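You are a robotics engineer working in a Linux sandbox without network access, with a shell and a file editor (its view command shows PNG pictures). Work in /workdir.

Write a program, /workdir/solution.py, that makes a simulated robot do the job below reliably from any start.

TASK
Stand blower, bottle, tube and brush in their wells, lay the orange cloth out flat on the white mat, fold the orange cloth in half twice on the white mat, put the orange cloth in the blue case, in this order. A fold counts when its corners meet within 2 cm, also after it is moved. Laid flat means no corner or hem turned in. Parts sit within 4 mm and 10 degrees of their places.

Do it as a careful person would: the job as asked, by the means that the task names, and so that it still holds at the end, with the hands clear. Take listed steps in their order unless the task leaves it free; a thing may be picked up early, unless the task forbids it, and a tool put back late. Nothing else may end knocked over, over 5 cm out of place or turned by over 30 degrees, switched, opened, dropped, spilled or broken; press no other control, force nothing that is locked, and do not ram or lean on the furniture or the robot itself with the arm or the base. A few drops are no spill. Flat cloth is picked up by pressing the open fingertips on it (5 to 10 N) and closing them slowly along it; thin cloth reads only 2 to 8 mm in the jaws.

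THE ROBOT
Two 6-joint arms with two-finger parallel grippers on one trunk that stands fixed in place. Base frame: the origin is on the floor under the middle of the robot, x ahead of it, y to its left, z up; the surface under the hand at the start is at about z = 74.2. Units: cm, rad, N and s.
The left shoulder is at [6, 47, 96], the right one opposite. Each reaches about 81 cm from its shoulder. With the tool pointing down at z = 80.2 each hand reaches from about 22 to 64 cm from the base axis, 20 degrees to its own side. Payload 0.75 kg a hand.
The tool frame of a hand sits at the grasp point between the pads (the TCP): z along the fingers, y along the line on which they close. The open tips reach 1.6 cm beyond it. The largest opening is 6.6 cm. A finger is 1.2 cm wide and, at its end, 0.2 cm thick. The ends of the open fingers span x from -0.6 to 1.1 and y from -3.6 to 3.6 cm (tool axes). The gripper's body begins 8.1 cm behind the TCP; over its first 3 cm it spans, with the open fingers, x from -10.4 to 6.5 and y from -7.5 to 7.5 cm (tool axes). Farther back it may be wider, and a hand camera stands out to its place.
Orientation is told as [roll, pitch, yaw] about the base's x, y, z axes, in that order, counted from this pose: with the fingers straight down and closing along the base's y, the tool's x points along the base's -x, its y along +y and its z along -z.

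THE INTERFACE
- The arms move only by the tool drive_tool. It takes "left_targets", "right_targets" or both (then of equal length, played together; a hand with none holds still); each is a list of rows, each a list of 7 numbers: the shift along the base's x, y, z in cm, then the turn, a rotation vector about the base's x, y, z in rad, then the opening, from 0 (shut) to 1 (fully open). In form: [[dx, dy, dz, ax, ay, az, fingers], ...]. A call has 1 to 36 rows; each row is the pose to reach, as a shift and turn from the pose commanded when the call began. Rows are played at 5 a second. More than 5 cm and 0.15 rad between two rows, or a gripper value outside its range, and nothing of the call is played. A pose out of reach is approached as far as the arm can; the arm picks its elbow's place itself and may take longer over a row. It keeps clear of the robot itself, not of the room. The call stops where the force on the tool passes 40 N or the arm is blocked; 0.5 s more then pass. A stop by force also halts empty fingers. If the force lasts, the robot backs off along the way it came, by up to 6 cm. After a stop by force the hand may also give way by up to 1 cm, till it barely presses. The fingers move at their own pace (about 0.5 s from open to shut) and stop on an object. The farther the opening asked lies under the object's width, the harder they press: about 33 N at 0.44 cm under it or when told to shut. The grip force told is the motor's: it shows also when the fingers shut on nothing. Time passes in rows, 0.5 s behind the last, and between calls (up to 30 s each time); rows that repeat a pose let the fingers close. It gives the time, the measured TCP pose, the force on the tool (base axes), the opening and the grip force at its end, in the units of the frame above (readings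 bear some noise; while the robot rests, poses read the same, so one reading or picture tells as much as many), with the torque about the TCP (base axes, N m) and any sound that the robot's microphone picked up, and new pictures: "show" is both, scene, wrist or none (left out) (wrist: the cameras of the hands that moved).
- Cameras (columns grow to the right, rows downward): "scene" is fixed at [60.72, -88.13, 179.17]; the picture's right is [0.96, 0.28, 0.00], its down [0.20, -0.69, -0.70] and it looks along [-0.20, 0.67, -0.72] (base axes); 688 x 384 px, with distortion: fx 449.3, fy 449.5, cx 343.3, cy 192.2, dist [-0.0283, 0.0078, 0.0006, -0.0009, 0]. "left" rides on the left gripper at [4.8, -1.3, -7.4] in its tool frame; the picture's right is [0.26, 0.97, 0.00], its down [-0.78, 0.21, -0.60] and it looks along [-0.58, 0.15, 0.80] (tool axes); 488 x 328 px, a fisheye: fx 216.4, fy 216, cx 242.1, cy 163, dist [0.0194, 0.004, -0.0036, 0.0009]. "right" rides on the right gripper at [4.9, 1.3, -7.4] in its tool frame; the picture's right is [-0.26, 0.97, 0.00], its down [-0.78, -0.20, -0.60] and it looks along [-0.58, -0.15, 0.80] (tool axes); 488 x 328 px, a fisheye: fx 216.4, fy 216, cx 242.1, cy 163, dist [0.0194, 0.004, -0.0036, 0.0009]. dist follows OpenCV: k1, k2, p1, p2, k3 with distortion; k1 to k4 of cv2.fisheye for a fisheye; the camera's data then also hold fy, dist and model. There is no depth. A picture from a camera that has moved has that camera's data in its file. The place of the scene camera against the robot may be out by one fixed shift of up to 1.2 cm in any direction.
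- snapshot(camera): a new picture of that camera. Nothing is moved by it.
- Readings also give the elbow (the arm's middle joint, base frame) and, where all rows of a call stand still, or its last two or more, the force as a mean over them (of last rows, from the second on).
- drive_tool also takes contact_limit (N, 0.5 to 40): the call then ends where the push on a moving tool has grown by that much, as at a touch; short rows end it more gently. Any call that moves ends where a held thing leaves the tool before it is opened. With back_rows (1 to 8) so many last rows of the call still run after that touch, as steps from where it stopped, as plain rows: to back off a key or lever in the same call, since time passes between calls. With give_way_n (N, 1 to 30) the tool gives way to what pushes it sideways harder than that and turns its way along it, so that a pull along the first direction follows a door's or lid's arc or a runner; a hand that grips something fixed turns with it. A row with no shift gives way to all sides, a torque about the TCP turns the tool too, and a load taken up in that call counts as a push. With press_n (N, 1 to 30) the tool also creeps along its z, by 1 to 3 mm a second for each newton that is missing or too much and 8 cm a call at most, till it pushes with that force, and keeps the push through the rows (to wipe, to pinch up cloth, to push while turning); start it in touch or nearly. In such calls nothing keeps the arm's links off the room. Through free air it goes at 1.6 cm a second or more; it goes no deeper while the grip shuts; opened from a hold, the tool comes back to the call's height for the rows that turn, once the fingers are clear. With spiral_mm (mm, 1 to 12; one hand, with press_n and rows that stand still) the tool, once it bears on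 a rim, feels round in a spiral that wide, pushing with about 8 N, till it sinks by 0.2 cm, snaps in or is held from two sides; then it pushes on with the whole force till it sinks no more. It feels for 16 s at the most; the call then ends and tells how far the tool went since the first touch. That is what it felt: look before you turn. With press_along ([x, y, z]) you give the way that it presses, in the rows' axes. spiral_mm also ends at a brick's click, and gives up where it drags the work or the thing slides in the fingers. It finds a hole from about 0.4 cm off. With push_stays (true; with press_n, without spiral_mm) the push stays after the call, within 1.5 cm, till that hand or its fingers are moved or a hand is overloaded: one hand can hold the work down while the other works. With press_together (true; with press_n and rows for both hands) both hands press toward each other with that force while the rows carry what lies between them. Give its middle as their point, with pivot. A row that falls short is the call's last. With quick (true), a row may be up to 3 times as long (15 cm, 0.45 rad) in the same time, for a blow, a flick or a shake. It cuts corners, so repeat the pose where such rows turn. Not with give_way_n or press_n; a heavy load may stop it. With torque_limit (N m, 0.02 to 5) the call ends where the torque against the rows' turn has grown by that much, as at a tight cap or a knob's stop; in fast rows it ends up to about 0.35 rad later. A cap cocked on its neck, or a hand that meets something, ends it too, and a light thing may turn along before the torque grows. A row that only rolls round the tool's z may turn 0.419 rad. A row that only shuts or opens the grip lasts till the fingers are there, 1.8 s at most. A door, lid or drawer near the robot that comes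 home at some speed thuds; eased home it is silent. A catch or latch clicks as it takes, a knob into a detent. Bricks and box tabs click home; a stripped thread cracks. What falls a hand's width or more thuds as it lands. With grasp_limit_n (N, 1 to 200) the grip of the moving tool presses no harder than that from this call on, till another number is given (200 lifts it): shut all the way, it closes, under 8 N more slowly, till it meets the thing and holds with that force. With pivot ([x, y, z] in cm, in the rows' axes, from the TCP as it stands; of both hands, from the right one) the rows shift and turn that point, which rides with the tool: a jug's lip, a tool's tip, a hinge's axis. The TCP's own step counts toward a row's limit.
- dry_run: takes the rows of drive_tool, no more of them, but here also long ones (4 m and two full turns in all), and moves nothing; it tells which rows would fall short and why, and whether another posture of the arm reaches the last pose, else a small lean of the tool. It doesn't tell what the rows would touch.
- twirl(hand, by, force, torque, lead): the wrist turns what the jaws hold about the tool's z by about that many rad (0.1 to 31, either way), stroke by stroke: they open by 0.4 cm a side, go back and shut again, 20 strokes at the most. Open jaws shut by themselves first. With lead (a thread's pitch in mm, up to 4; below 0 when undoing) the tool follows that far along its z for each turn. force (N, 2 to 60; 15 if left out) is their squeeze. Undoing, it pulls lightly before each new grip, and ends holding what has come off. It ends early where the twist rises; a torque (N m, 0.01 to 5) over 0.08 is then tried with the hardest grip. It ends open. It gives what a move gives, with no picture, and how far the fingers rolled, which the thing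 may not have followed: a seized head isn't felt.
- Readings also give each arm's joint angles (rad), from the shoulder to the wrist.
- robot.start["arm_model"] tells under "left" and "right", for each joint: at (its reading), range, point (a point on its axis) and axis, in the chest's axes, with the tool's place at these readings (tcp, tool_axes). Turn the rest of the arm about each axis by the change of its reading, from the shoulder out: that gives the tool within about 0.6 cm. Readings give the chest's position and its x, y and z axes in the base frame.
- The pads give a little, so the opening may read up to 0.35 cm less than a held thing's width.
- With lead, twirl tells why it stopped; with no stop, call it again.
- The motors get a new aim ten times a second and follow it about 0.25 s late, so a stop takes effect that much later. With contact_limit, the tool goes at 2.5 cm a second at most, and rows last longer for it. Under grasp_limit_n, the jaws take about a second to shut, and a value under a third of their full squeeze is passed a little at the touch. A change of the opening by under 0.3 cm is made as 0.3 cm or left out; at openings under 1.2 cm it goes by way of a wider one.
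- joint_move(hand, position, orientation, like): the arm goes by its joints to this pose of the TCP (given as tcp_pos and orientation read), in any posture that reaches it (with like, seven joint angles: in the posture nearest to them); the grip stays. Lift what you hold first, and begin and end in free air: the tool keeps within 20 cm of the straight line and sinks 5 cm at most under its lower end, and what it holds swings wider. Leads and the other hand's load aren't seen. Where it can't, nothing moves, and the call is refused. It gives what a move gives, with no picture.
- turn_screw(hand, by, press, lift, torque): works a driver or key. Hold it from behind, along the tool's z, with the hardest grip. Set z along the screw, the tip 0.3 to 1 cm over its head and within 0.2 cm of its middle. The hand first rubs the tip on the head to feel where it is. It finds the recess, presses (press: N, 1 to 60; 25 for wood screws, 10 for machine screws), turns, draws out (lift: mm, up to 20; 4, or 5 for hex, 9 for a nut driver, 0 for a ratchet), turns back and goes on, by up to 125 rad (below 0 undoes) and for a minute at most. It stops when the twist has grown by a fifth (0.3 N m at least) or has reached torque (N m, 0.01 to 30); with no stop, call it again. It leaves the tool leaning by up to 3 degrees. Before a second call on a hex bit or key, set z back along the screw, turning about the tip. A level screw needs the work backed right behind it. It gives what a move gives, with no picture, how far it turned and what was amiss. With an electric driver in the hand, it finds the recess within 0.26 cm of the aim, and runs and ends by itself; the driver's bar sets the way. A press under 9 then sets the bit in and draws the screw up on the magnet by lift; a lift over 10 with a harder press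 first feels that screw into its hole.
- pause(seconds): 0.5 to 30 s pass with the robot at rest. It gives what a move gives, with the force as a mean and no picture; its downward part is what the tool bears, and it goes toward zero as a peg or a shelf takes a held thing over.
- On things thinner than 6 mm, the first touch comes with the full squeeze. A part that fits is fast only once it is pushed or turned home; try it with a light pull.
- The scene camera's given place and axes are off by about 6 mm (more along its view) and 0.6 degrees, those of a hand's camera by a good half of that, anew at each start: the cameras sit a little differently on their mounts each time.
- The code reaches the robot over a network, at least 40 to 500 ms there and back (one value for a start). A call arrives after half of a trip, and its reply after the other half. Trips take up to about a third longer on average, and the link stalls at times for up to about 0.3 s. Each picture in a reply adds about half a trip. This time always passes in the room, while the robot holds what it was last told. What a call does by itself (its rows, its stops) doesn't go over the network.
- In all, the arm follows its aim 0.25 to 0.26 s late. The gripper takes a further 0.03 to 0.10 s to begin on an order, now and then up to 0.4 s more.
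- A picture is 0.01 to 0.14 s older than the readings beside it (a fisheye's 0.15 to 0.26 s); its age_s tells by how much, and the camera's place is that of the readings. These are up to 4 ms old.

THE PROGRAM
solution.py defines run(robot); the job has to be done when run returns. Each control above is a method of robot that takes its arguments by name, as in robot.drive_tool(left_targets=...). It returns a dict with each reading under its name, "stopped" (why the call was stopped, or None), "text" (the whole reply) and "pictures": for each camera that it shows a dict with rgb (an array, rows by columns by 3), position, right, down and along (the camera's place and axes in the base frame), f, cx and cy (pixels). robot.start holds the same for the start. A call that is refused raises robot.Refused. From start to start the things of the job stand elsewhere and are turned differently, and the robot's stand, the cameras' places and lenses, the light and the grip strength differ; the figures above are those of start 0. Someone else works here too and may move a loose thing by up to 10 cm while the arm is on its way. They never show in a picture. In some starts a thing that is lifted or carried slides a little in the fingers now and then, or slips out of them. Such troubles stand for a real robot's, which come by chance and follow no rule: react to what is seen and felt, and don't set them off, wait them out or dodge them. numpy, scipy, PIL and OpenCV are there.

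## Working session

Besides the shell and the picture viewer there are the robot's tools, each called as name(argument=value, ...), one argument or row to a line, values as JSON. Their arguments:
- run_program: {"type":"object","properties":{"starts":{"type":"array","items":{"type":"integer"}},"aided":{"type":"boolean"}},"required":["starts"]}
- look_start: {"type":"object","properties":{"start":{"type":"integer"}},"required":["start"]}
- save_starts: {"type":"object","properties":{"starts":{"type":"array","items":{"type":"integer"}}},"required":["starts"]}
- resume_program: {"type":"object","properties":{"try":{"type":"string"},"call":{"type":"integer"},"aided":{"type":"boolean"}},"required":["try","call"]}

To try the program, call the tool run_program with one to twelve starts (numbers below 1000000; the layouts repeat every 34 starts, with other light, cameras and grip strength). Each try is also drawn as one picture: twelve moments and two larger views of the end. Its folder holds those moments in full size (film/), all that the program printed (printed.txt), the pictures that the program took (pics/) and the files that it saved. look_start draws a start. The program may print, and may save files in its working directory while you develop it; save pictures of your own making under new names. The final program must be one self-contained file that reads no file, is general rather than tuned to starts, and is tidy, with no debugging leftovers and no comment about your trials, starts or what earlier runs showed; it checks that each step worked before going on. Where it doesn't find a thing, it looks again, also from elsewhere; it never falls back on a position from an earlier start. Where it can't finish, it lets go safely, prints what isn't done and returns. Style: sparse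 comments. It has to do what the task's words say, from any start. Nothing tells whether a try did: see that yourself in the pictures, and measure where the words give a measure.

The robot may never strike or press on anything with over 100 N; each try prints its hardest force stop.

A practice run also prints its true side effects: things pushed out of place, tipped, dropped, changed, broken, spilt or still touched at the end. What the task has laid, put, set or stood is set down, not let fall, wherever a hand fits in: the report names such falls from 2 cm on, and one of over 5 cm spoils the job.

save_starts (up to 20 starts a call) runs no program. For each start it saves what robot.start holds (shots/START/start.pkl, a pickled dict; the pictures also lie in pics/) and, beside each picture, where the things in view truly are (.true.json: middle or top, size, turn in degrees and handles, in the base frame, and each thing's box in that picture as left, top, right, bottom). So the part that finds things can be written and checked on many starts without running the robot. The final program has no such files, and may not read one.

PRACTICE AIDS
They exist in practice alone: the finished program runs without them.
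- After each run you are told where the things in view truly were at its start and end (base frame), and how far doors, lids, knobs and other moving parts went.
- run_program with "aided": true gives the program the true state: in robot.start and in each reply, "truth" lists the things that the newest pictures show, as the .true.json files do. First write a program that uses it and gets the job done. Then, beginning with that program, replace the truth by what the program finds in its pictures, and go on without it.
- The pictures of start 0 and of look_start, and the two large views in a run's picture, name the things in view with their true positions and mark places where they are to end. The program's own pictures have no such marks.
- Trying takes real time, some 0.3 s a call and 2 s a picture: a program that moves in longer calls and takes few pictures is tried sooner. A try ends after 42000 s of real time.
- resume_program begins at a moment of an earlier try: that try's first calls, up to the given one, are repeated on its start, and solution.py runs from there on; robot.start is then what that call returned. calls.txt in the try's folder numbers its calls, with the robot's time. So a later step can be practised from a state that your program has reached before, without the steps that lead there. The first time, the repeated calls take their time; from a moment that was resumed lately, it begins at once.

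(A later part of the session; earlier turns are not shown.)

View /workdir/v/a.png

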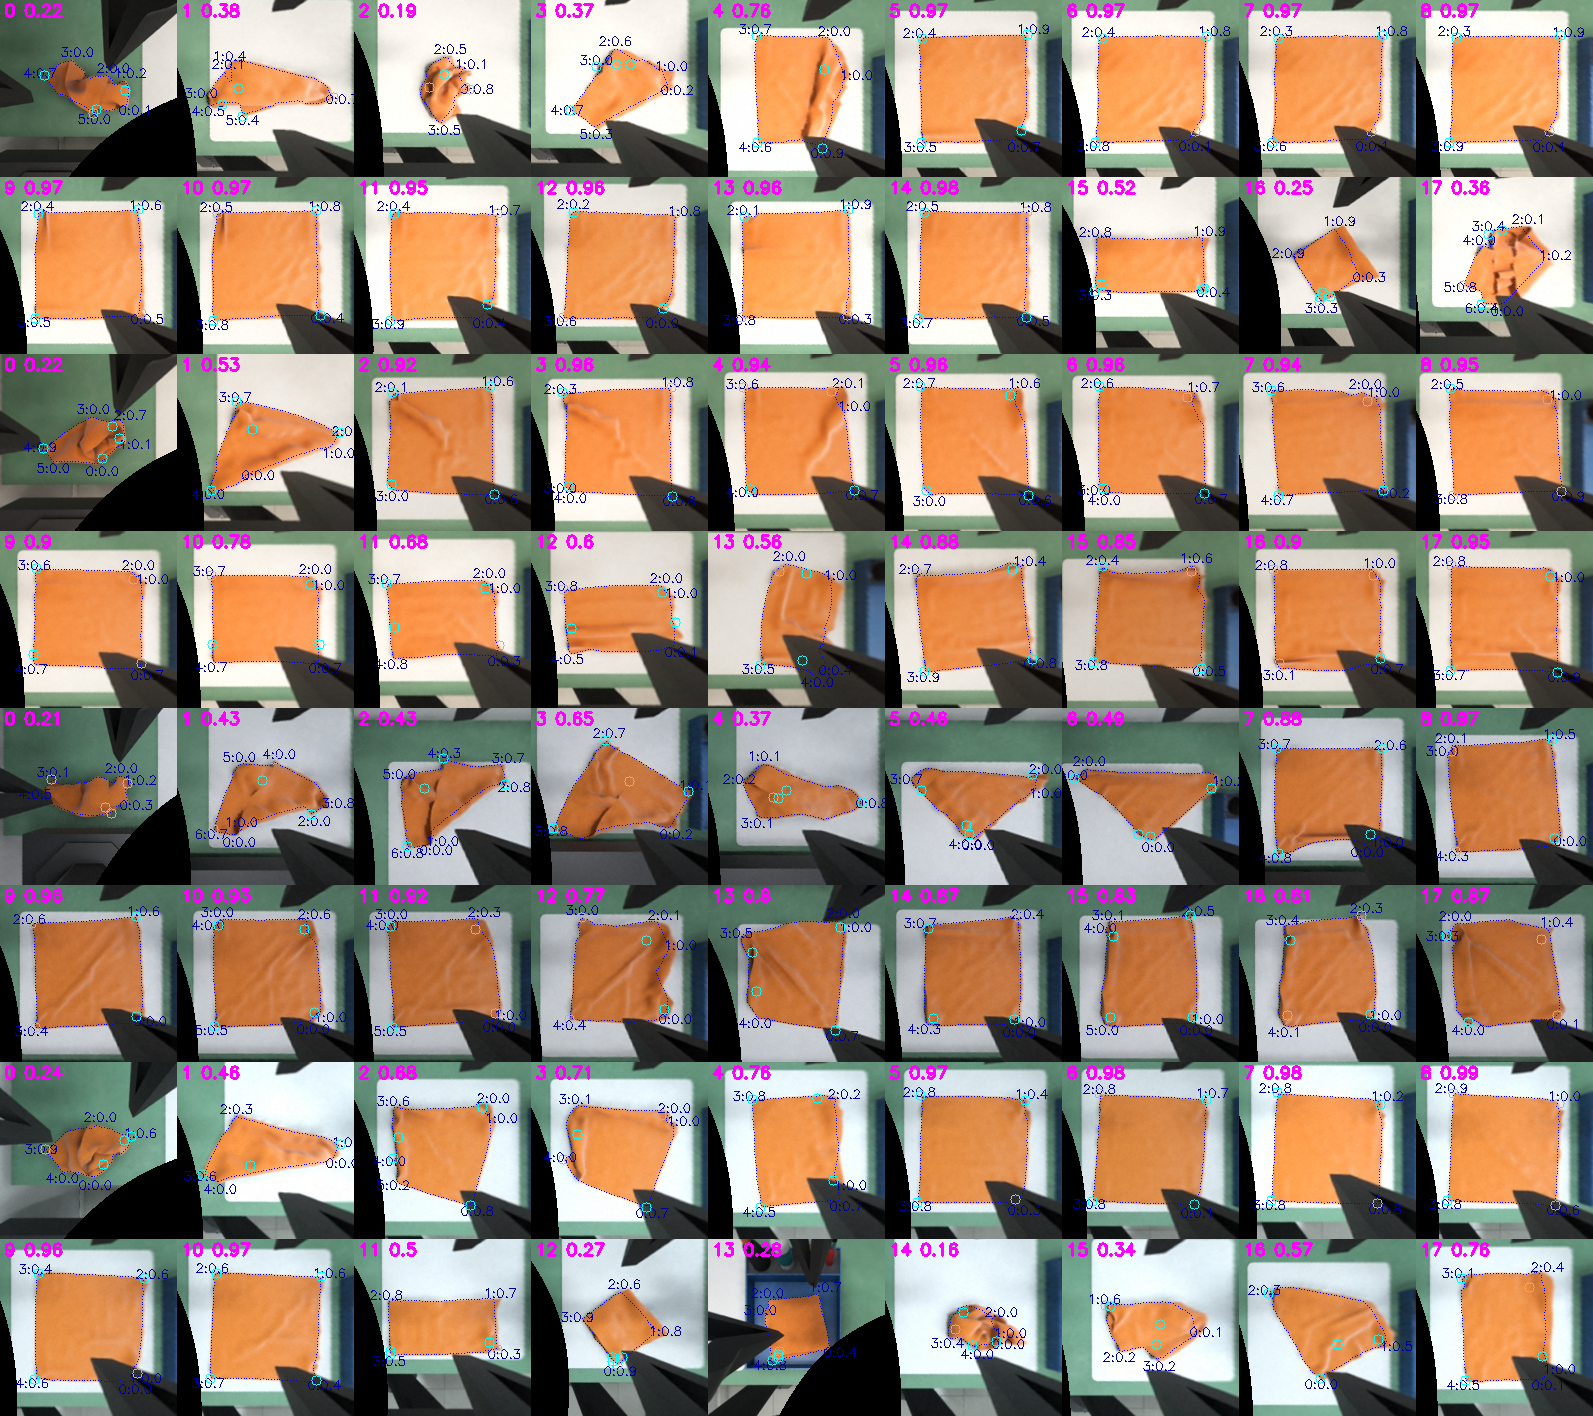

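```bash
cd /workdir; for s in 35 43 36 39 40 41 38 53 45 52 65 42; do echo == $s; sed -n '/SEEN 0/,$p' runs/072_start$s/log.txt | awk '/^STEP/{if(on&&0)print ""; on=($2~/fold|stow/); if(on) print "  before:" last; if(on) print $0; next} /^   true/{last=$0} on&&/hang|down mid|true|ridge|shut|pinch m|dragged|over|LOST|shape/{print}' | cut -c1-200 | sed -e 's/   */ /g' | grep -v "before: true.*XXX" ; done | awk '!/before/ || prev!~/true/ {print} {prev=$0}'
```

```text
== 35
 before: true mid [41.5 2.15] 0:(15.1 -13.4 0.7) 1:(13.0 15.5 1.1) 2:(-15.8 13.4 0.1) 3:(-12.4 -15.4 0.1) pairs [28.98 28.89 29.1 27.58 40.97 40.01] [] top 75.8
STEP first_fold
 hang mid [23.7 4.15] 0:(0.2 -14.4 4.1) 1:(0.8 14.2 4.2) 2:(-0.6 14.4 4.1) 3:(-0.5 -14.1 5.2) pairs [28.71 1.41 28.52 1.34 28.81 28.45] [(0.26, 14.4), (0.22, 14.7)] top 92.9
 down mid [31.03 4.12] 0:(0.4 -14.8 0.1) 1:(-0.1 14.9 0.1) 2:(-0.5 14.6 0.6) 3:(0.2 -14.6 0.1) pairs [29.7 0.71 29.21 0.28 29.42 29.5 ] [(0.26, 14.7), (0.24, 15.2)] top 76.6
 shape 1 [14.89 28.57 14.74 29.47] [1.4 0.12 0.19 0.56] 0.64 CALL [468]
 true mid [30.98 4.12] 0:(0.4 -14.8 0.1) 1:(-0.1 14.9 0.1) 2:(-0.4 14.6 0.6) 3:(0.1 -14.6 0.1) pairs [29.7 0.71 29.21 0.28 29.42 29.5 ] [] top 76.0
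== 43
== 36
 before: true mid [49.27 1.38] 0:(14.5 -14.5 0.9) 1:(14.4 14.7 0.1) 2:(-14.8 14.2 0.1) 3:(-14.0 -14.5 0.1) pairs [29.11 29.1 28.71 28.51 40.95 40.66] [] top 75.2
STEP first_fold
 hang mid [24.74 4.43] 0:(-0.5 -15.0 5.9) 1:(1.0 13.9 4.3) 2:(1.1 14.8 4.7) 3:(-1.5 -13.7 4.5) pairs [28.98 0.99 28.62 2.16 29.87 27.71] [(0.26, 17.2), (0.24, 16.5)] top 93.3
 down mid [31.92 4.38] 0:(1.2 -15.5 0.1) 1:(0.4 14.2 0.1) 2:(-0.1 15.2 0.2) 3:(-1.5 -13.9 0.1) pairs [29.61 1.12 29.03 3.14 30.63 28.06] [(0.26, 17.4), (0.24, 16.8)] top 76.6
 shape 1 [14.82 29.28 14.35 30.79] [2.01 0.45 0.08 0.62] 1.45 CALL [459]
 true mid [31.87 4.38] 0:(1.1 -15.5 0.1) 1:(0.4 14.2 0.1) 2:(-0.0 15.2 0.2) 3:(-1.4 -13.9 0.1) pairs [29.61 1.08 29.03 3.05 30.62 28.06] [] top 75.9
== 39
 before: true mid [46.35 1.72] 0:(14.2 15.5 0.1) 1:(-15.3 13.8 0.1) 2:(-13.9 -15.4 0.1) 3:(15.1 -13.8 0.7) pairs [29.55 29.23 29.05 29.32 41.77 41.06] [] top 75.0
STEP first_fold
 hang mid [25.65 4.42] 0:(-0.6 14.7 4.1) 1:(-0.7 14.1 4.1) 2:(0.6 -14.3 4.4) 3:(0.8 -14.4 4.6) pairs [ 0.61 28.43 0.3 29.14 29.03 28.54] [(0.24, 17.2), (0.26, 16.7)] top 93.1
 down mid [31.78 4.09] 0:(-0.1 15.2 0.1) 1:(-0.6 14.4 0.2) 2:(-0.1 -14.9 0.1) 3:(0.6 -14.7 0.1) pairs [ 0.95 29.3 0.73 29.91 30.1 29.12] [(0.24, 16.9), (0.26, 17.3)] top 76.7
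 shape 1 [14.71 29.09 14.7 29.65] [0.66 0.1 0.2 0.71] 0.24 CALL [421]
 true mid [31.8 4.12] 0:(-0.1 15.2 0.1) 1:(-0.6 14.4 0.2) 2:(-0.1 -14.8 0.1) 3:(0.7 -14.7 0.1) pairs [ 0.95 29.2 0.81 29.91 30. 29.13] [] top 75.5
STEP second_fold
 ridge left [-0. -0.47 -0. ] [-2.3 -2.3 2. 1.1]
 shut [(0.32, ([ 0.29, -0.32, 1.14])), (0.49, ([0.01, 0.14, 0.6 ]))] [-0.6 -2.2 1.9 0.8]
hang mid [25.93 16.09] 0:(-0.6 -0.1 4.8) 1:(-1.0 -0.4 7.2) 2:(0.2 0.0 5.3) 3:(1.4 0.5 3.4) pairs [2.45 2.28 2.3 2.51 0.95 4.58] [(0.32, 20.8), (0.46, 21.1)] top 94.0
down mid [31.53 5.34] 0:(-0.7 0.4 0.4) 1:(-0.1 -2.0 0.4) 2:(0.3 -0.4 0.4) 3:(0.5 2.2 0.5) pairs [2.47 1.65 2.61 2.17 1.28 4.24] [(0.32, 20.7), (0.46, 21.4)] top 78.4
 shape 2 [14.42 14.34 16.14 16.44] [0.49 0.11 1.46 1.44] 0.75 CALL [453]
 true mid [31.53 5.44] 0:(-0.7 0.4 0.4) 1:(-0.1 -1.9 0.5) 2:(0.3 -0.4 0.4) 3:(0.5 2.1 0.5) pairs [2.38 1.56 2.51 2.08 1.28 4.04] [] top 76.9
== 40
 before: true mid [45.09 0.15] 0:(14.1 -15.2 0.1) 1:(14.8 13.4 1.4) 2:(-14.2 15.5 0.1) 3:(-14.9 -13.8 0.1) pairs [28.64 29.1 29.31 29.03 41.75 40.29] [] top 75.6
STEP first_fold
 hang mid [25.54 4.25] 0:(-0.3 -15.0 3.5) 1:(1.2 13.3 4.4) 2:(-0.3 15.1 5.8) 3:(-0.6 -13.5 3.8) pairs [28.35 2.73 28.67 1.56 30.19 26.87] [(0.27, 12.9), (0.23, 14.3)] top 92.6
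 down mid [31.46 4.52] 0:(0.1 -15.5 0.1) 1:(-0.4 14.1 0.1) 2:(1.0 15.4 0.1) 3:(-0.6 -13.8 0.5) pairs [29.6 1.91 29.25 1.88 30.91 27.9 ] [(0.27, 13.2), (0.23, 14.4)] top 77.1
 shape 1 [14.82 29.31 14.29 30.34] [1.08 0.49 0.24 1.12] 0.15 CALL [589]
 true mid [31.46 4.5 ] 0:(0.1 -15.5 0.1) 1:(-0.4 14.1 0.1) 2:(0.9 15.3 0.1) 3:(-0.5 -13.8 0.4) pairs [29.6 1.77 29.14 1.83 30.81 27.9 ] [] top 75.8
STEP second_fold
 ridge left [-0. -0.16 -0. ] [ 1.8 -2.1 -2.2 2. ]
 shut [(0.42, ([-0.19, 0.19, 0.47])), (0.82, ([ 0.03, -0.12, 0.47]))] [ 1.2 -0.7 -1.3 1.2]
hang mid [25.49 15.97] 0:(0.3 -0.3 4.4) 1:(0.4 -0.0 4.8) 2:(-0.6 0.8 4.7) 3:(-0.3 -0.5 6.6) pairs [0.51 1.28 2.32 2.29 1.45 1.99] [(0.42, 13.9), (0.82, 19.4)] top 93.9
down mid [32.19 7.2 ] 0:(-0.4 0.4 0.1) 1:(-0.6 1.0 0.1) 2:(-0.6 1.4 0.3) 3:(1.6 -2.7 1.5) pairs [0.67 0.45 4.85 3.95 1.06 4.58] [(0.42, 13.0), (0.82, 19.4)] top 78.7
== 41
 before: true mid [45.66 2.05] 0:(15.4 -13.9 0.1) 1:(13.5 14.8 1.8) 2:(-15.2 14.1 0.5) 3:(-13.7 -14.8 0.2) pairs [28.81 28.74 28.94 29.11 41.48 40.23] [] top 76.0
STEP first_fold
 hang mid [23.49 3.28] 0:(0.5 -14.5 4.5) 1:(1.5 14.3 3.9) 2:(-1.2 14.4 3.8) 3:(-0.7 -14.3 5.0) pairs [28.82 2.7 28.73 1.32 28.96 28.71] [(0.24, 17.1), (0.24, 16.7)] top 93.6
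 down mid [30.61 4.03] 0:(0.0 -14.9 0.1) 1:(0.1 14.8 0.1) 2:(-0.1 14.7 0.9) 3:(-0.2 -14.5 0.5) pairs [29.7 0.83 29.2 0.6 29.61 29.3 ] [(0.24, 16.9), (0.26, 16.5)] top 76.6
 shape 1 [14.77 29.35 14.49 29.52] [0.64 0.32 0.19 0.44] 0.19 CALL [436]
 true mid [30.61 4.05] 0:(0.0 -14.9 0.1) 1:(0.1 14.8 0.1) 2:(-0.1 14.6 1.0) 3:(-0.2 -14.4 0.5) pairs [29.7 0.93 29.1 0.67 29.61 29.2 ] [] top 75.6
STEP second_fold
 ridge left [-0. -0.14 -0. ] [ 1.9 -1.9 -1.9 2. ]
 shut [(0.33, ([ 0.04, -0.08, 0.47])), (0.37, ([0.04, 0.01, 0.76]))] [ 0.11 -0.9 -0.9 0.4 ]
hang mid [25.76 16.03] 0:(1.0 -0.2 3.1) 1:(-0.2 0.1 4.7) 2:(-1.6 1.4 5.0) 3:(0.8 -1.2 4.7) pairs [2.02 1.93 3.55 1.9 3.6 1.64] [(0.33, 31.1), (0.37, 21.6)] top 94.0
down mid [31.04 7.35] 0:(0.0 1.2 0.1) 1:(-0.3 -0.1 0.1) 2:(-0.5 -0.1 1.0) 3:(0.7 -0.8 0.1) pairs [1.33 0.92 1.66 2.12 1.66 1.22] [(0.33, 31.2), (0.37, 22.0)] top 78.6
 shape 2 [14.6 14.23 14.66 14.49] [0.37 0.42 0.62 0.62] 0.19 CALL [468]
 true mid [31.01 7.43] 0:(-0.1 1.2 0.1) 1:(-0.2 -0.1 0.1) 2:(-0.4 -0.1 1.1) 3:(0.8 -0.9 0.1) pairs [1.32 1.02 1.75 2.25 1.69 1.28] [] top 76.3
STEP stow
 pinch mid [31.04 6.78] 0:(-0.2 1.3 0.1) 1:(-0.4 0.0 0.1) 2:(0.0 -0.5 1.5) 3:(0.5 -0.9 0.1) pairs [1.32 1.54 1.54 2.31 2.29 1.27] [(0.4, 11.6)] top 78.2
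 dragged mid [ 32.36 -11.57] 0:(0.4 1.5 0.1) 1:(-0.2 0.3 0.3) 2:(-0.4 0.4 1.2) 3:(0.2 -2.1 0.1) pairs [1.36 0.93 2.8 3.61 1.75 2.44] [(0.35, 11.4)] top 85.9
 over mid [ 33.04 -25. ] 0:(0.3 1.2 0.3) 1:(0.0 0.4 0.4) 2:(-0.2 0.1 1.5) 3:(-0.2 -1.7 0.3) pairs [0.86 1.16 2.16 2.94 1.7 2.11] [(0.35, 10.2)] top 83.7
 shape 2 [14.79 14.29 15.62 16.02] [0.07 0.21 0.09 0.95] 0.31 CALL [495]
 true mid [ 32.69 -26.85] 0:(0.3 1.2 0.3) 1:(-0.0 0.3 0.4) 2:(-0.1 -0.6 1.8) 3:(-0.1 -1.1 0.3) pairs [0.95 1.67 1.58 2.33 2.38 1.41] [] top 77.6
== 38
 before: true mid [45.51 6.94] 0:(-14.6 15.2 0.5) 1:(-14.3 -14.2 1.0) 2:(14.5 -14.5 0.1) 3:(14.3 13.6 1.3) pairs [29.41 28.82 28.13 28.96 41.58 39.89] [] top 75.5
STEP first_fold
 hang mid [25.23 3.72] 0:(0.0 14.8 3.8) 1:(-1.2 -14.1 5.1) 2:(0.2 -14.4 4.8) 3:(1.0 13.7 4.2) pairs [28.95 1.46 28.12 1.54 29.22 27.9 ] [(0.24, 15.1), (0.2, 15.1)] top 93.5
 down mid [31.48 4.04] 0:(-0.8 15.3 0.4) 1:(-0.2 -14.0 1.2) 2:(-0.0 -14.7 0.1) 3:(1.1 13.5 0.1) pairs [29.32 1.32 28.23 2.71 30.01 27.56] [(0.24, 14.8), (0.2, 15.2)] top 76.6
 shape 1 [14.25 28.99 14.67 29.47] [0.78 0.13 0.24 0.98] 0.35 CALL [581]
 true mid [31.46 4.04] 0:(-0.9 15.3 0.4) 1:(-0.2 -14.0 1.2) 2:(-0.0 -14.7 0.1) 3:(1.2 13.5 0.1) pairs [29.32 1.32 28.23 2.78 30.01 27.56] [] top 75.5
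STEP second_fold
 ridge left [ 0. -0.08 -0. ] [-2.1 1.7 1.7 -2.1]
 shut [(0.34, ([-0.04, -0.13, 0.56])), (0.37, ([0.06, 0.01, 0.69]))] [-0.6 1.2 0.19 -0.6 ]
hang mid [22.81 15.42] 0:(-1.9 1.3 5.0) 1:(0.7 -1.5 5.6) 2:(0.6 -0.5 3.6) 3:(0.5 0.7 6.4) pairs [3.87 2.24 3.05 2.84 3.38 2.35] [(0.34, 20.3), (0.37, 11.3)] top 94.1
down mid [28.36 7.27] 0:(-1.1 1.0 0.4) 1:(0.1 -2.0 0.1) 2:(-0.2 0.7 0.1) 3:(1.3 0.2 0.3) pairs [3.15 2.72 1.59 2.5 0.97 2.51] [(0.34, 20.7), (0.37, 11.4)] top 78.6
 shape 2 [14.51 14.3 15.17 12.77] [0.31 0.66 0.44 0.64] 0.76 CALL [615]
 true mid [28.36 7.27] 0:(-1.1 1.0 0.4) 1:(0.1 -2.0 0.1) 2:(-0.2 0.7 0.1) 3:(1.3 0.2 0.3) pairs [3.15 2.72 1.59 2.5 0.97 2.51] [] top 78.1
== 53
== 45
== 52
== 65
 before: true mid [45.44 -0.04] 0:(-15.3 -14.0 0.4) 1:(-13.6 15.3 0.7) 2:(15.7 13.7 0.1) 3:(13.3 -15.1 0.1) pairs [29.35 29.35 28.9 28.62 41.57 40.6 ] [] top 75.4
STEP first_fold
 hang mid [23.71 4.06] 0:(-0.8 -14.8 3.6) 1:(-0.3 14.2 4.1) 2:(0.1 14.7 4.0) 3:(1.0 -14.2 3.7) pairs [29.01 0.65 28.92 1.9 29.52 28.43] [(0.22, 17.3), (0.25, 16.6)] top 92.9
 down mid [31.01 4.11] 0:(-0.4 -14.9 0.5) 1:(-0.4 14.4 0.8) 2:(0.4 15.1 0.1) 3:(0.4 -14.5 0.1) pairs [29.3 1.27 29.6 0.98 30.01 28.92] [(0.22, 17.0), (0.25, 17.1)] top 76.8
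 shape 1 [14.68 29.27 14.71 29.26] [0.28 0.21 0.38 0.85] 0.14 CALL [498]
 true mid [31.01 4.16] 0:(-0.3 -14.9 0.6) 1:(-0.4 14.3 0.8) 2:(0.4 15.0 0.1) 3:(0.3 -14.5 0.2) pairs [29.2 1.27 29.5 0.82 29.91 28.81] [] top 75.7
STEP second_fold
 ridge left [ 0. -0.06 -0. ] [ 2.2 -2.1 -2.1 1.9]
 shut [(0.95, ([0.01, 0.03, 0.42])), (0.95, ([0.15, 0.2 , 0.93]))] [ 0.9 -0.4 -0. 0.9]
hang mid [26.11 15.56] 0:(0.5 -2.0 4.7) 1:(-0.7 1.2 5.1) 2:(-0.4 1.3 4.1) 3:(0.6 -0.6 4.5) pairs [3.44 1.05 2.18 1.42 3.47 2.3 ] [(0.31, 14.6), (0.36, 33.0)] top 93.6
down mid [31.41 6.51] 0:(0.0 -1.0 0.2) 1:(0.0 0.3 1.1) 2:(-0.2 0.8 0.1) 3:(0.2 -0.0 0.1) pairs [1.58 1.14 0.89 1.02 1.81 1.06] [(0.31, 14.3), (0.36, 33.1)] top 78.6
 shape 2 [14.62 14.35 14.69 14.47] [0.37 0.25 0.94 0.89] 0.25 CALL [530]
 true mid [31.41 6.51] 0:(0.0 -1.0 0.2) 1:(0.0 0.3 1.1) 2:(-0.2 0.8 0.1) 3:(0.2 -0.0 0.1) pairs [1.58 1.14 0.89 1.02 1.81 1.06] [] top 76.6
STEP stow
 pinch mid [31.19 4.54] 0:(0.1 -0.8 0.1) 1:(0.2 -0.2 1.2) 2:(-0.5 0.9 0.2) 3:(0.1 0.2 0.1) pairs [1.21 1.64 0.93 0.9 1.71 1.17] [(0.31, 33.2)] top 77.4
 dragged mid [ 33.66 -11.21] 0:(-0.1 -0.6 0.3) 1:(-0.1 -0.5 1.2) 2:(0.1 1.0 0.1) 3:(0.2 0.1 0.2) pairs [0.91 1.87 0.93 0.81 1.62 1.23] [(0.31, 33.1)] top 85.4
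 over mid [ 33.86 -25.14] 0:(-0.1 0.0 0.3) 1:(-0.1 -1.1 1.5) 2:(0.1 0.7 0.6) 3:(0.1 0.3 0.4) pairs [1.63 2.03 0.45 0.44 0.82 1.81] [(0.31, 32.9)] top 83.4
 shape 2 [15.15 14.73 15.4 15.25] [0.31 0.67 0.23 0.97] 0.4 CALL [556]
 true mid [ 34.06 -26.41] 0:(-0.1 0.2 0.3) 1:(-0.1 -1.2 1.6) 2:(0.2 0.7 0.8) 3:(0.2 0.3 0.5) pairs [1.91 2.08 0.5 0.37 0.77 1.88] [] top 77.0
== 42
 before: true mid [46.79 -0.47] 0:(-14.0 15.2 0.4) 1:(-14.6 -13.7 0.4) 2:(13.8 -15.2 0.1) 3:(14.8 13.6 1.2) pairs [28.91 28.44 28.84 28.86 41.2 40.13] [] top 75.4
STEP first_fold
 hang mid [24.31 4.1 ] 0:(-0.7 14.6 3.2) 1:(-0.1 -14.4 4.1) 2:(0.4 -14.5 3.8) 3:(0.5 14.3 3.2) pairs [29.12 0.59 28.91 1.24 29.23 28.82] [(0.22, 16.9), (0.22, 16.5)] top 92.5
 down mid [31.89 4.33] 0:(-1.3 14.1 1.3) 1:(1.8 -12.9 0.2) 2:(0.1 -15.3 0.7) 3:(-0.6 14.0 0.1) pairs [27.2 2.98 29.31 1.39 29.44 27.01] [(0.22, 16.7), (0.22, 17.2)] top 76.8
 shape 1 [14.49 28.78 14.7 29.32] [0.81 0.35 0.1 0.62] 0.41 CALL [505]
 true mid [31.94 4.28] 0:(-1.3 14.2 1.3) 1:(2.0 -13.0 0.2) 2:(0.1 -15.1 0.8) 3:(-0.6 14.0 0.1) pairs [27.42 2.89 29.12 1.4 29.34 27.13] [] top 76.1
STEP second_fold
 ridge left [ 0.01 -0.17 -0. ] [-2.29 1.52 1.72 -2.29]
 shut [(0.86, ([-0.02, -0.12, 0.53])), (0.75, ([ 0.01, -0.09, 0.49]))] [-1.49 1.45 1.23 -1.49]
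hang mid [25.74 15.95] 0:(-0.4 1.0 5.2) 1:(-0.2 -1.1 6.4) 2:(-0.2 -1.1 4.6) 3:(0.6 1.2 5.1) pairs [2.43 1.8 2.49 1.02 2.19 2.76] [(0.85, 23.8), (0.72, 29.8)] top 93.7
down mid [31.29 5.8 ] 0:(-0.3 1.0 1.3) 1:(0.9 -1.7 0.1) 2:(-1.3 -0.3 0.1) 3:(0.7 1.0 0.9) pairs [3.1 2.56 2.57 1.08 2.03 2.82] [(0.86, 23.3), (0.7, 29.6)] top 79.0
 shape 2 [14.71 13.02 15.7 14.46] [0.56 0.43 0.23 0.46] 0.19 CALL [537]
 true mid [31.39 5.88] 0:(-0.2 1.0 1.4) 1:(0.8 -1.6 0.1) 2:(-1.3 -0.3 0.1) 3:(0.7 1.0 1.0) pairs [3.07 2.47 2.55 0.98 2.14 2.75] [] top 77.0
STEP stow
 pinch mid [32.04 5.5 ] 0:(-0.1 0.8 1.2) 1:(0.8 -1.5 0.1) 2:(-1.4 -0.3 0.1) 3:(0.8 1.0 0.9) pairs [2.79 2.42 2.65 0.97 2.02 2.72] [(0.75, 24.7)] top 78.1
 dragged mid [ 33.79 -11.15] 0:(0.2 0.2 1.1) 1:(0.0 -1.0 0.1) 2:(-1.3 0.9 0.1) 3:(1.1 -0.1 0.9) pairs [1.57 2.3 2.72 0.97 1.93 1.63] [(0.34, 32.8)] top 86.9
 over mid [ 33.49 -25.55] 0:(0.3 0.0 1.7) 1:(-0.2 -0.6 0.3) 2:(-1.2 1.1 0.3) 3:(1.1 -0.5 1.0) pairs [1.6 1.97 2.89 1.17 2.33 1.48] [(0.34, 33.2)] top 84.9
 shape 2 [14.89 14.96 16.7 16.41] [ 0.12 -0.04 1.23 0.38] 0.74 CALL [564]
 true mid [ 33.36 -27.32] 0:(0.4 -0.3 2.6) 1:(-0.3 -0.3 0.3) 2:(-1.3 1.3 0.3) 3:(1.1 -0.6 1.9) pairs [2.4 1.89 3.45 1.03 3.28 2.15] [] top 76.9
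```

```bash
cd /workdir; ls runs/072_start43/pics | tail -12; sed -n 1,140p dev.py | sed -n 28,140p | cut -c1-260
```

```text
582_left.json
582_left.png
583_right.json
583_right.png
585_left.json
585_left.png
589_left.json
589_left.png
590_right.json
590_right.png
592_left.json
592_left.png
    dump(state_of(c),name); print('CHECKPOINT',name,'t',c.reading['t'],flush=True)
def restore(cls,robot,name):
    d,a,rd=load(name)
    c=object.__new__(cls); c.__dict__.update(d); c.robot=robot
    c.reading={**rd,**(robot.start if robot else {})}
    c.arms=[]
    for x in a:
        arm=object.__new__(Arm); arm.__dict__.update(x); arm.rig=c; arm.sightings=[]; arm.finger_edges=None; c.arms.append(arm)
    c.arms=tuple(c.arms); c.left,c.right=c.arms
    c.packed=[i for i in c.items if i.name in d.get('npacked',[p.name for p in d.get('packed',[])])]; c.holder=c.outline=None; c.cloth_state='x'
    if len(c.packed)==4: c.heap=c.heap[:0]
    return c
def truth(c,name):
    return next((t for t in c.reading.get('truth',[]) if name in t['name']),None)
def sheet(ims,name,cols=3,scale=1):
    ims=[np.nan_to_num(i).clip(0,255).astype(np.uint8) for i in ims]
    ims=[cv2.cvtColor(i,8) if i.ndim==2 else i for i in ims]
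    H=max(i.shape[0] for i in ims); W=max(i.shape[1] for i in ims)
    ims=[cv2.copyMakeBorder(i,0,H-i.shape[0],0,W-i.shape[1],0) for i in ims]
    while len(ims)%cols: ims.append(ims[0]*0)
    im=np.vstack([np.hstack(ims[i:i+cols]) for i in range(0,len(ims),cols)])
    if scale!=1: im=cv2.resize(im,None,fx=scale,fy=scale,interpolation=cv2.INTER_AREA if scale<1 else cv2.INTER_CUBIC)
    cv2.imwrite(name,im[:,:,::-1])
def log(*a):
    print(*[str(x).replace('np.float64','').replace('array','') if not isinstance(x,float) else round(x,2) for x in a],file=open('log.txt','a'),flush=True)
def ct(c):
    t=truth(c,'cloth')
    return t and f"own {t['own_corners']} open {t['lies_open']} top {t['top_z']}"
class Exp:
    def __init__(s,robot,name):
        s.c=c=restore(Job if 'Job' in globals() else Folder,robot,name); c.__dict__.setdefault('misses',0); s.ims=[]; s.t=time.time()
        for a in c.arms: a.grip=1.0 if a.opening>6.3 else 0.0 if a.opening<1 else a.opening/6.6
    def snap(s,*a,tag=''):
        c=s.c
        for x in a:
            v=c.scene() if x is None else c.look(x); im=v.rgb
            if x is None:
                u=v.project(c.mat.point(0,0,12)).astype(int); x0=int(np.clip(u[0]-122,0,688-244)); y0=int(np.clip(u[1]-82,0,384-164))
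                im=cv2.resize(im[y0:y0+164,x0:x0+244],None,fx=2,fy=2,interpolation=cv2.INTER_CUBIC)
            im=im.copy(); cv2.putText(im,f'{len(s.ims)} {tag}',(5,20),0,.6,(255,255,0),2); s.ims.append(im)
        log(len(s.ims)-1,tag,c.reading['t'],round(time.time()-s.t),ct(c),c.left.opening,c.right.opening)
        sheet(s.ims,'sheet.png',4,.8)
        return v
    def own(s): return np.array(truth(s.c,'cloth')['own_corners'])
def pinch(c,goals,width=4.0,force=4,z=MAT_Z,hover=6,rows=6):
    def at(a,h):
        p,R=goals[a]; return at_height(p,z+h)-R@TIP,R
    c.move({a:[at(a,hover)] for a in goals},{a:width/6.6 for a in goals})
    c.move({a:[at(a,0.8)] for a in goals},step=1.5); c.settle({a:at(a,0.8) for a in goals},.2,1)
    for a in goals:
        for k in range(4):
            z0=a.tip[2]
            r=c.call('drive_tool',**{a.name+'_targets':[[0]*6+[a.grip]]*5},press_n=force,press_along=[0,0,-1])
            log('  pressed',a.tip,r[a.name+'_contact_force'],r['stopped'],r['t'])
            if z0-a.tip[2]<0.08 and k or a.tip[2]<z+.35: break
        r=c.call('drive_tool',**{a.name+'_targets':[[0]*6+[float(g)] for g in np.r_[np.linspace(a.grip,0,rows+1)[1:],0]]},press_n=force,press_along=[0,0,-1])
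        a.grip=0; a.play[1:3]=1
        log('  closed',a.tip,r[a.name+'_contact_force'],r['stopped'],a.opening,r['t'],ct(c))
def held(c,x,z,half,turn,y=0):
    # turn: +45deg = far corner bisector, 0 = along x, -45deg = near corner bisector
    return {a:(c.mat.point(x,y+a.side*half,z),(0 if a.side>0 else np.pi)+a.side*turn) for a in c.arms}
def run2(c,*ws,**k): return c.trace({a:[w[a] for w in ws] for a in c.arms},**k)
def forces(c): return c.reading['left_contact_force'],c.reading['right_contact_force']
def lay(e,near=-15.5):
    c=e.c; L,R=c.arms
    c.move({a:[(a.pose[0]+6*UP,a.pose[1])] for a in c.arms})
    h=min(10,norm(L.tip-R.tip)/2)
    run2(c,held(c,-2,22,h,.2),held(c,0,33,9.5,0))
    run2(c,held(c,0,33,10.7,0),step=.4)
    r=run2(c,held(c,0,33,16,0),contact_limit=5,step=.4)
    d=norm(L.tip-R.tip); log('stretch',r,d,forces(c)); h=d/2-.5
    run2(c,held(c,6,33,h,0)); e.snap(None); log(forces(c))
    r=run2(c,held(c,near+30,30,h,0),held(c,near+27,25.5,h,0),held(c,near+14,13,h,-.2),held(c,near+3,3,h,-.7),held(c,near,.8,h,-.78),step=2)
    log(r,forces(c),L.tip,R.tip); e.snap(None,L,R)
    c.fingers({L:.3,R:.3},3); e.snap(L,R)
    run2(c,held(c,near-3,.8,h+3,-.78),held(c,near-3,8,h+3,-.78),step=1)
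    c.move({a:[(c.mat.point(-10,a.side*14,24),attitude(-a.side*.9,-.1))] for a in c.arms},{L:1,R:1}); e.snap(None,L,R)
def reach_pinch(c,a,p,yaw):
    for t in np.arange(0,.9,.1):
        A=attitude(yaw,t)
        if a.inverse(at_height(p,MAT_Z-.5)-A@TIP+1.5*heading(yaw),A) is not None: log('tilt',t); return p,A
def pinch2(c,goals,force=4,z=MAT_Z,rows=7,keep=1.0):
    # goals: arm -> (outer finger point, outward bearing, closing bearing, width)
    def at(a,h):
        p,out,cl,w=goals[a]; return at_height(p-keep*w/2*heading(out),z+h),cl
    def pose(a,h):
        p,cl=at(a,h); yaw=cl-np.pi/2
        for t in np.arange(0,.9,.05):
            A=attitude(yaw,t); wr=at(a,0)[0]-A@TIP-20*A[:,2]
            if norm(wr-a.shoulder)<EASY_REACH: break
        return p-A@TIP,A
    c.move({a:[pose(a,6)] for a in goals},{a:goals[a][3]/6.6 for a in goals})
    c.move({a:[pose(a,0.8)] for a in goals},step=1.5); c.settle({a:pose(a,0.8) for a in goals},.15,2)
    log(' aim',[a.tip-at(a,.8)[0] for a in goals])
    for k in range(4):
        z0={a:a.tip[2] for a in goals}
        r=c.call('drive_tool',**{a.name+'_targets':[[0]*6+[a.grip]]*5 for a in goals},press_n=force,press_along=[0,0,-1])
        log('  pressed',[a.tip-at(a,0)[0] for a in goals],forces(c),r['stopped'],r['t'])
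        if all(z0[a]-a.tip[2]<0.08 and k or a.tip[2]<z+.35 for a in goals): break
    r=c.call('drive_tool',**{a.name+'_targets':[[*map(float,-keep*s*goals[a][3]/2*heading(goals[a][1])),0,0,0,float(a.grip*(1-s))] for s in np.r_[np.linspace(0,1,rows+1)[1:],1]] for a in goals},press_n=force,press_along=[0,0,-1])
    for a in goals: a.grip=0; a.play[1:3]=1
    log('  closed',[a.tip for a in goals],forces(c),r['stopped'],[a.opening for a in goals],r['t'],ct(c))
def overview(e,tag=''):
    c=e.c
    c.move({a:[(c.mat.point(-10,a.side*15,24),attitude(-a.side*.9,-.1))] for a in c.arms},{a:1 for a in c.arms}); e.snap(None,*c.arms,tag=tag)
def slope(a): return np.degrees(a.pose[1][2,1])
def press(c,arms,rows,force):
    return c.call('drive_tool',**{a.name+'_targets':rows[a] for a in arms},press_n=force,press_along=[0,0,-1])
def pinch3(c,a,p,cl,w,force=4,bias=0,fix=True,rows=7):
    def pose(h):
        A=attitude(cl-np.pi/2); A=rot(A[:,0]*-np.radians(bias))@A; return at_height(p,MAT_Z+h)-A@TIP,A
    c.go(a,pose(4),grip=w/6.6); c.go(a,pose(.8),step=1.5); s=[slope(a)]
    for k in range(4):
```

```bash
cd /workdir; cat e41.py; grep -n "^def record" -A32 dev.py | cut -c1-240; grep -n "def viewpoint" -A45 src/*.py | cut -d- -f3- | cut -c1-200; sed -n '/SEEN 0/,$p' runs/045_start3/log.txt | grep "^SEEN\|^lay\|^drape\|true\|hang" | cut -c1-200 | head -20
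```

```text
def run(robot):
    e=Exp(robot,'/workdir/runs/029_start3/packed'); V.update(popq()); log('SEEN 0 VARIANT',V)
    def show(c):
        o=seen(c,27); SNAPS.append(draw_note(NOTES[-1],0,210,14,o)); sheet(SNAPS,'sheet.png',6); return o
    def body(c):
        c.cloth_at=c.mat.point(2,0); c.first_fold(c.see_cloth()); ol=c.see_cloth(32); rel(c,'half')
        c.second_fold(ol); rel(c,'free'); o=show(c); c.stow(o); rel(c,'stowed'); show(c)
    record(e.c,robot,body)
159:def record(cls,robot,body):
160-    c=cls(robot) if isinstance(cls,type) else cls; c0=Rig.look; shots=[]
161-    def look(self,arm):
162-        v=c0(self,arm); v.truth=self.reading.get('truth'); v.t=self.reading['t']; shots.append(v); return v
163-    Rig.look=look
164-    call0=Rig.call; n=[0]
165-    def call(self,tool,**k):
166-        r=call0(self,tool,**k); n[0]+=1
167-        m=truth(self,'mat')
168-        if m and self.mat is not None and hasattr(self,'calibrated') and not hasattr(self,'off'): self.off=self.mat.centre-m['top']
169-        if r.get('stopped') and 'contact_limit' not in k: log('STOP',n[0],r['stopped'])
170-        return r
171-    Rig.call=call; Rig.ncalls=n
172-    try: body(c)
173-    except Exception as ex:
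174-        log('FAILED',c.reading['t'],traceback.format_exc()[-600:]); print('FAILED',repr(ex))
175-    dump(shots,'shots')
176-def overlay(v,it,f,axis=UP,h=None,size=380):
177-    R=axes_about(axis); P,O,C=it.outline((v.p-f)@R); P=f+P@R.T; ok,px,n=v.edges(P,O@R.T,C,3); uv=v.project(P)
178-    m=(uv.max(0)+uv.min(0))/2; h=h or max(25,np.ptp(uv,axis=0).max()*.6); S=size/2/h
179-    im=cv2.warpAffine(v.rgb,np.array([[S,0,-S*(m[0]-h)],[0,S,-S*(m[1]-h)]],float),(size,size),flags=cv2.INTER_CUBIC)
180-    for u,o,p in zip(uv,ok,px):
181-        cv2.circle(im,tuple(map(int,(u-m+h)*S)),1,(0,0,255) if o else (255,0,0),-1)
182-        if o: cv2.circle(im,tuple(map(int,(p-m+h)*S)),1,(255,255,0),-1)
183-    return im
184-NOTES=[]
185-def note(c,o):
186-    t=truth(c,'cloth'); own=np.array(t['own_corners'])+getattr(c,'off',0) if t else None
187-    NOTES.append(dict(views=o.views,centre=o.centre,own=own,t=c.reading['t'],open=t and t['lies_open'],top=t and t['top_z'],mat=c.mat))
188-    dump(NOTES[-1],'note%02d'%(len(NOTES)-1))
189-    log('SEEN',len(NOTES)-1,c.reading['t'],'area',round(o.area),o.whole,t and (t['lies_open'],t['top_z']),
190-        ' '.join(f"{i}:{v.score:.2f}"+('*%d'%norm(own-v.point).argmin() if t and norm(own-v.point).min()<1.2 else '') for i,v in enumerate(o.vertices)))
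191-def draw_note(n,k=0,size=420,half=27,o=None,label=''):
src/d_items.py:45:    def viewpoint(self, arm, target, height, swing=0.0, back=0.25, dip=0.42):
        """A pose from which the target shows well clear of the fingers, or None."""
        yaw = bearing(target - arm.shoulder) + swing
        for back in np.arange(back, 1.6, 0.1):
            R = attitude(yaw, max(np.arctan(back) - dip, -0.15))
            pose = at_height(target - back * height * heading(yaw), TABLE_Z + height) - R @ arm.mount[0], R
            if arm.reaches(pose) and self.room(pose) > 1:
                return pose
        return None

    def look_at(self, arm, target, height=27.0, swing=0.0):
        pose = self.viewpoint(arm, target, height, swing)
        if pose is None:
            return None
        self.take_turn(arm)
        self.rise(arm)
        self.go(arm, pose, grip=1.0, step=3.5, rest=2)
        return self.look(arm)

    def lookouts(self, last=None):
        """Pictures of the place where a thing was last, then of the whole table."""
        places = [] if last is None else [(last, 27, 0.5), (last, 27, -0.5)]
        places += [(self.mat.point(x, y), 36, swing) for x, y, swing in (
            (12, 34, 0), (8, 24, 0.6), (12, 44, -0.6), (-10, 40, 0), (0, 0, 0), (0, -30, 0), (15, -15, 0.5), (-12, -48, 0))]
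        for target, height, swing in places:
            view = self.look_at(min(self.arms, key=lambda arm: norm(target - arm.shoulder) + 14 * arm.side), target, height, swing)
            if view:
                yield view

    def note_heap(self, view):
        grid = Grid(self.mat.point(0, 30), (24, 30), 1.0)
        cloth = ndimage.binary_opening(likeness(grid.draw(view, view.colours(), TABLE_Z + 2))[..., ORANGE] > 0.5, np.ones((4, 4)))
        if cloth.sum() > 60:
            xy = grid.xy[::2, ::2][cloth[::2, ::2]]
            self.heap = np.c_[at_height(xy, TABLE_Z + 2), np.ones(len(xy))]

    def ground(self, item, point):
        """The height of what the item rests on at this point."""
        if self.case.gap(point) > 0:
            return self.mat.ground(point)
        on_foam = self.case.local(point)[0] > Case.HALF and norm((point - self.case.well(item))[:2]) > 1.2
        return Case.FOAM if on_foam else Case.FLOOR

    def find(self, item, views, fallen=False):
        return item.find(views, self.mat, self.ground, fallen or not item.upright)

SEEN 0 646.0 area 843 True (0.98, 75.7) 0:0.02*3 1:0.71*0 2:0.84*1 3:0.67*2
SEEN 1 664.8 area 851 True (1.0, 75.1) 0:0.85*3 1:0.85*0 2:0.80*1 3:0.77*2
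  hang own [[22.6, -12.2, 78.4], [22.8, 16.9, 78.2], [20.8, 17.1, 78.3], [22.3, -11.8, 79.1]] open 0.11 top 93.2 [0.25, 0.25]
SEEN 2 697.2 area 434 True (0.5, 75.7) 0:0.62*0 1:0.73 2:0.83 3:0.77*1
  hang own [[34.0, 12.4, 76.5], [33.9, 12.6, 76.8], [31.3, 13.3, 77.9], [34.1, 12.2, 78.4]] open 0.1 top 92.6 [0.78]
SEEN 3 739.0 area 226 True (0.27, 76.9) 0:0.89 1:0.67 2:0.41 3:0.71
  hang own [[31.9, -12.7, 75.6], [31.6, -12.9, 75.6], [29.1, -10.9, 77.8], [30.4, -14.1, 78.1]] open 0.09 top 91.9 0.35 [ 0.29 -0.15  0.  ]
SEEN 4 791.9 area 253 True (0.27, 77.3) 0:0.79 1:0.47 2:0.10 3:0.00*1 4:0.00
SEEN 5 833.6 area 166 True (0.21, 78.6) 0:0.00*0 1:0.01 2:0.00 3:0.83 4:0.71*2
drape 3 0 [-4.08  3.23] -3.01 -2.5
SEEN 6 879.5 area 339 True (0.41, 77.2) 0:0.61 1:0.17*0 2:0.85
lay 2 0 0.4 False [0, 0] [-0.22 -0.77] -1.0
  hang own [[41.9, 20.0, 93.3], [42.6, -6.1, 93.8], [44.6, -5.4, 100.5], [44.3, 17.7, 99.8]] open 0.2 top 109.2
```

```bash
cd /workdir; cat >> dev.py <<'E'
def side(c,arm,p,tag,yaw=-np.pi/2,n=6,dist=6,h=4):
    eye(c,arm,p,yaw,dist,h,.6); c.call('pause',seconds=.5); v=c.look(arm); u=v.project(p).astype(int)
    im=cv2.copyMakeBorder(v.rgb,150,150,150,150,0)[u[1]+150-70:u[1]+150+40,u[0]+150-95:u[0]+150+95]; im=cv2.resize(im,(260,150),interpolation=cv2.INTER_CUBIC)
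    cv2.putText(im,tag,(3,14),0,.45,(0,0,255),1); SNAPS.append(im); sheet(SNAPS,'sheet.png',n,1); rel(c,tag)
    c.go(arm,(arm.pose[0]+7*UP,arm.pose[1]),step=3)
E
cat > e42.py <<'E'
def run(robot):
    e=Exp(robot,'/workdir/runs/029_start3/packed'); V.update(popq()); log('SEEN 0 VARIANT',V)
    def body(c):
        L,R=c.arms; c.cloth_at=c.mat.point(2,0); o=c.see_cloth(); c.outline=Still(); c.park(R)
        nr,fr,fl,nl=o.quad(); u=unit(fl-nl); inw=np.cross(u,UP); w=4.0
        p={'mid':(fl+nl)/2,'near':nl+(w/2+.7)*u}[V['at']]
        side(c,L,p,'before')
        g=Grip(p+1.3*inw,bearing(u),w,w/2*u); assert c.can_take(L,g)
        c.pinch({L:g},4,V['sq']); c.call('pause',seconds=V['hold'])
        c.fingers({L:.3},grasp_limit_n=200); c.go(L,(L.pose[0]+6*UP,L.pose[1]),step=1.5)
        side(c,L,p,'let go'); c.call('pause',seconds=30); side(c,L,p,'30 s')
        q=p+1.3*inw+w/2*u
        for k,(press,inset) in enumerate(((2,1.3),(8,.5),(2,.5))):
            a=p+inset*inw+(w/2+1.5)*u; b=p+inset*inw-(w/2+2)*u
            g=Grip(a,bearing(u),0.0); assert c.can_take(L,g); c.touch_down({L:g},press)
            c.bear_down({L:[((b-a)*s,0.) for s in np.linspace(0,1,13)[1:]]},press); c.go(L,(L.pose[0]+6*UP,L.pose[1]),step=1.5)
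            side(c,L,p,f'stroke {press}')
    record(e.c,robot,body)
E
./build.sh e42.py; echo '[{"at":"near","sq":15,"hold":20},{"at":"near","sq":3,"hold":1},{"at":"mid","sq":200,"hold":20}]' > queue.json
```

```text
(no output)
```

resume_program(
  try="045_start3",
  call=388,
  aided=true,
)

```text
start 3: the program ran to its end; ended at 802 s after 60 calls; force stops 0; side effects: none; picture: runs/073_start3/film.png
truly, at the start (base frame, cm): black air blower middle [65.7, 27.0, 79.4], turned -166.0 degrees; white spray bottle middle [56.9, 35.1, 79.1], turned 154.0 degrees; yellow swab tube middle [44.6, 55.5, 78.2], turned 93.0 degrees; red keyboard brush middle [54.5, 29.1, 78.6], turned -87.0 degrees; orange cloth middle [31.4, 35.8, 75.7], its own corners [[27.6, 35.3, 74.1], [34.2, 29.2, 74.1], [34.2, 30.2, 76.7], [34.9, 48.3, 74.2]], 24% lying open; white mat top [43.5, 6.0, 74.2], turned -90.0 degrees; blue case top [37.0, -27.5, 74.4], turned -90.0 degrees; blue case middle [40.2, -27.5, 75.5], turned -90.0 degrees
truly, at the end (base frame, cm): black air blower middle [51.3, -19.9, 79.8], turned 75.0 degrees; white spray bottle middle [51.5, -26.3, 79.5], turned 95.0 degrees; yellow swab tube middle [51.3, -31.6, 78.6], turned 29.0 degrees; red keyboard brush middle [51.4, -36.6, 79.0], turned -137.0 degrees; orange cloth middle [34.9, 11.3, 74.4], its own corners [[55.1, 8.9, 74.5], [37.2, 30.3, 74.1], [17.2, 15.8, 71.1], [32.2, -8.3, 74.3]], 91% lying open; white mat top [43.5, 6.0, 74.2], turned -90.0 degrees; blue case top [36.8, -27.9, 74.4], turned -90.0 degrees; blue case middle [40.0, -27.9, 75.5], turned -90.0 degrees; silver upright middle [33.5, -75.0, 77.0], turned -90.0 degrees
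```

```bash
cd /workdir; python3 many.py 1
```

```text
runs/073_start3
SEEN 0 VARIANT {'at': 'near', 'sq': 15, 'hold': 20}
SEEN 0 666.5 area 853 True (1.0, 75.1) 0:0.92*3 1:0.76*0 2:0.80*1 3:0.75*2
before mid [46.17  5.81] 0:(14.3 -15.1 0.3) 1:(14.8 14.2 0.5) 2:(-14.7 15.1 0.4) 3:(-14.5 -14.3 0.1) pairs [29.3  29.51 29.5  28.81 41.87 40.95] [] top 75.1
let go mid [46.64  5.86] 0:(13.9 -15.1 0.3) 1:(14.4 14.2 0.5) 2:(-13.1 15.1 0.1) 3:(-15.1 -14.2 0.1) pairs [29.3  27.52 29.36 28.91 40.51 40.88] [] top 75.5
30 s mid [46.64  5.86] 0:(13.9 -15.1 0.3) 1:(14.4 14.2 0.5) 2:(-13.1 15.1 0.1) 3:(-15.1 -14.2 0.1) pairs [29.3  27.52 29.36 28.91 40.51 40.88] [] top 75.5
stroke 2 mid [42.59  8.08] 0:(16.7 -11.9 0.3) 1:(11.4 16.7 0.3) 2:(-16.6 12.1 0.2) 3:(-11.5 -16.8 0.1) pairs [29.09 28.38 29.35 28.62 41.05 40.58] [] top 75.5
stroke 8 mid [38.54  9.93] 0:(19.1 -7.6 0.3) 1:(7.0 18.8 0.0) 2:(-18.8 7.8 -0.1) 3:(-7.2 -19.1 0.1) pairs [29.08 28.05 29.3  28.8  41.   40.47] [] top 75.3
stroke 2 mid [35.32 11.73] 0:(19.7 -2.8 0.3) 1:(1.8 18.6 -0.1) 2:(-18.2 4.1 -3.1) 3:(-3.2 -20.0 0.1) pairs [27.9  24.88 28.57 28.64 38.67 38.92] [] top 75.7
```

View /workdir/v/a.png

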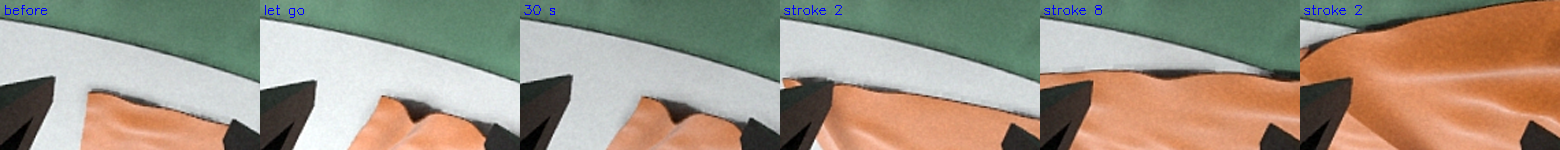

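```bash
cd /workdir; sed -i 's/im=cv2.resize(im,(260,150),interpolation=cv2.INTER_CUBIC)$/im=cv2.resize(im[::-1,::-1],(260,150),interpolation=cv2.INTER_CUBIC)/; s/u\[1\]+150-70:u\[1\]+150+40/u[1]+150-45:u[1]+150+65/' dev.py
cat > e42.py <<'E'
def run(robot):
    e=Exp(robot,'/workdir/runs/029_start3/packed'); V.update(popq()); log('SEEN 0 VARIANT',V)
    def body(c):
        L,R=c.arms; c.cloth_at=c.mat.point(2,0); o=c.see_cloth(); c.outline=Still(); c.park(R)
        nr,fr,fl,nl=o.quad(); u=unit(fl-nl); inw=np.cross(u,UP); w=V.get('w',4.0)
        p={'mid':(fl+nl)/2,'near':nl+(w/2+.7)*u}[V['at']]
        g=Grip(p+1.3*inw,bearing(u),w,w/2*u); assert c.can_take(L,g)
        if V['sq']: c.pinch({L:g},4,V['sq'])
        else:
            c.touch_down({L:g},4); k=1-V['to']/w; c.bear_down({L:[(s*k*g.drift,w*(1-s*k)/6.6) for s in np.r_[np.linspace(0,1,7)[1:],1]]},4); log(L.opening)
        c.call('pause',seconds=V['hold'])
        c.fingers({L:.3},grasp_limit_n=200); c.go(L,(L.pose[0]+6*UP,L.pose[1]),step=1.5)
        side(c,L,p,'let go')
        for k,(press,op) in enumerate(((3,0),(20,0),(4,4.5),(15,4.5))):
            a=at_height(cc(c)[2],MAT_Z)+(w/2+.3+.3*(k>0))*u+.8*inw
            g=Grip(a,bearing(u),0.0); assert c.can_take(L,g); c.touch_down({L:g},press)
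            if op: c.bear_down({L:[(np.zeros(3),s*op/6.6) for s in np.r_[np.linspace(0,1,7)[1:],1]]},press)
            log('  force',L.force,L.opening)
            c.go(L,(L.pose[0]+6*UP,L.pose[1]),step=1.5)
            side(c,L,p,f'press {press} {op}')
    record(e.c,robot,body)
E
./build.sh e42.py; echo '[{"at":"near","sq":200,"hold":20},{"at":"near","sq":3,"hold":1},{"at":"near","sq":0,"to":0.7,"hold":1}]' > queue.json
```

```text
(no output)
```

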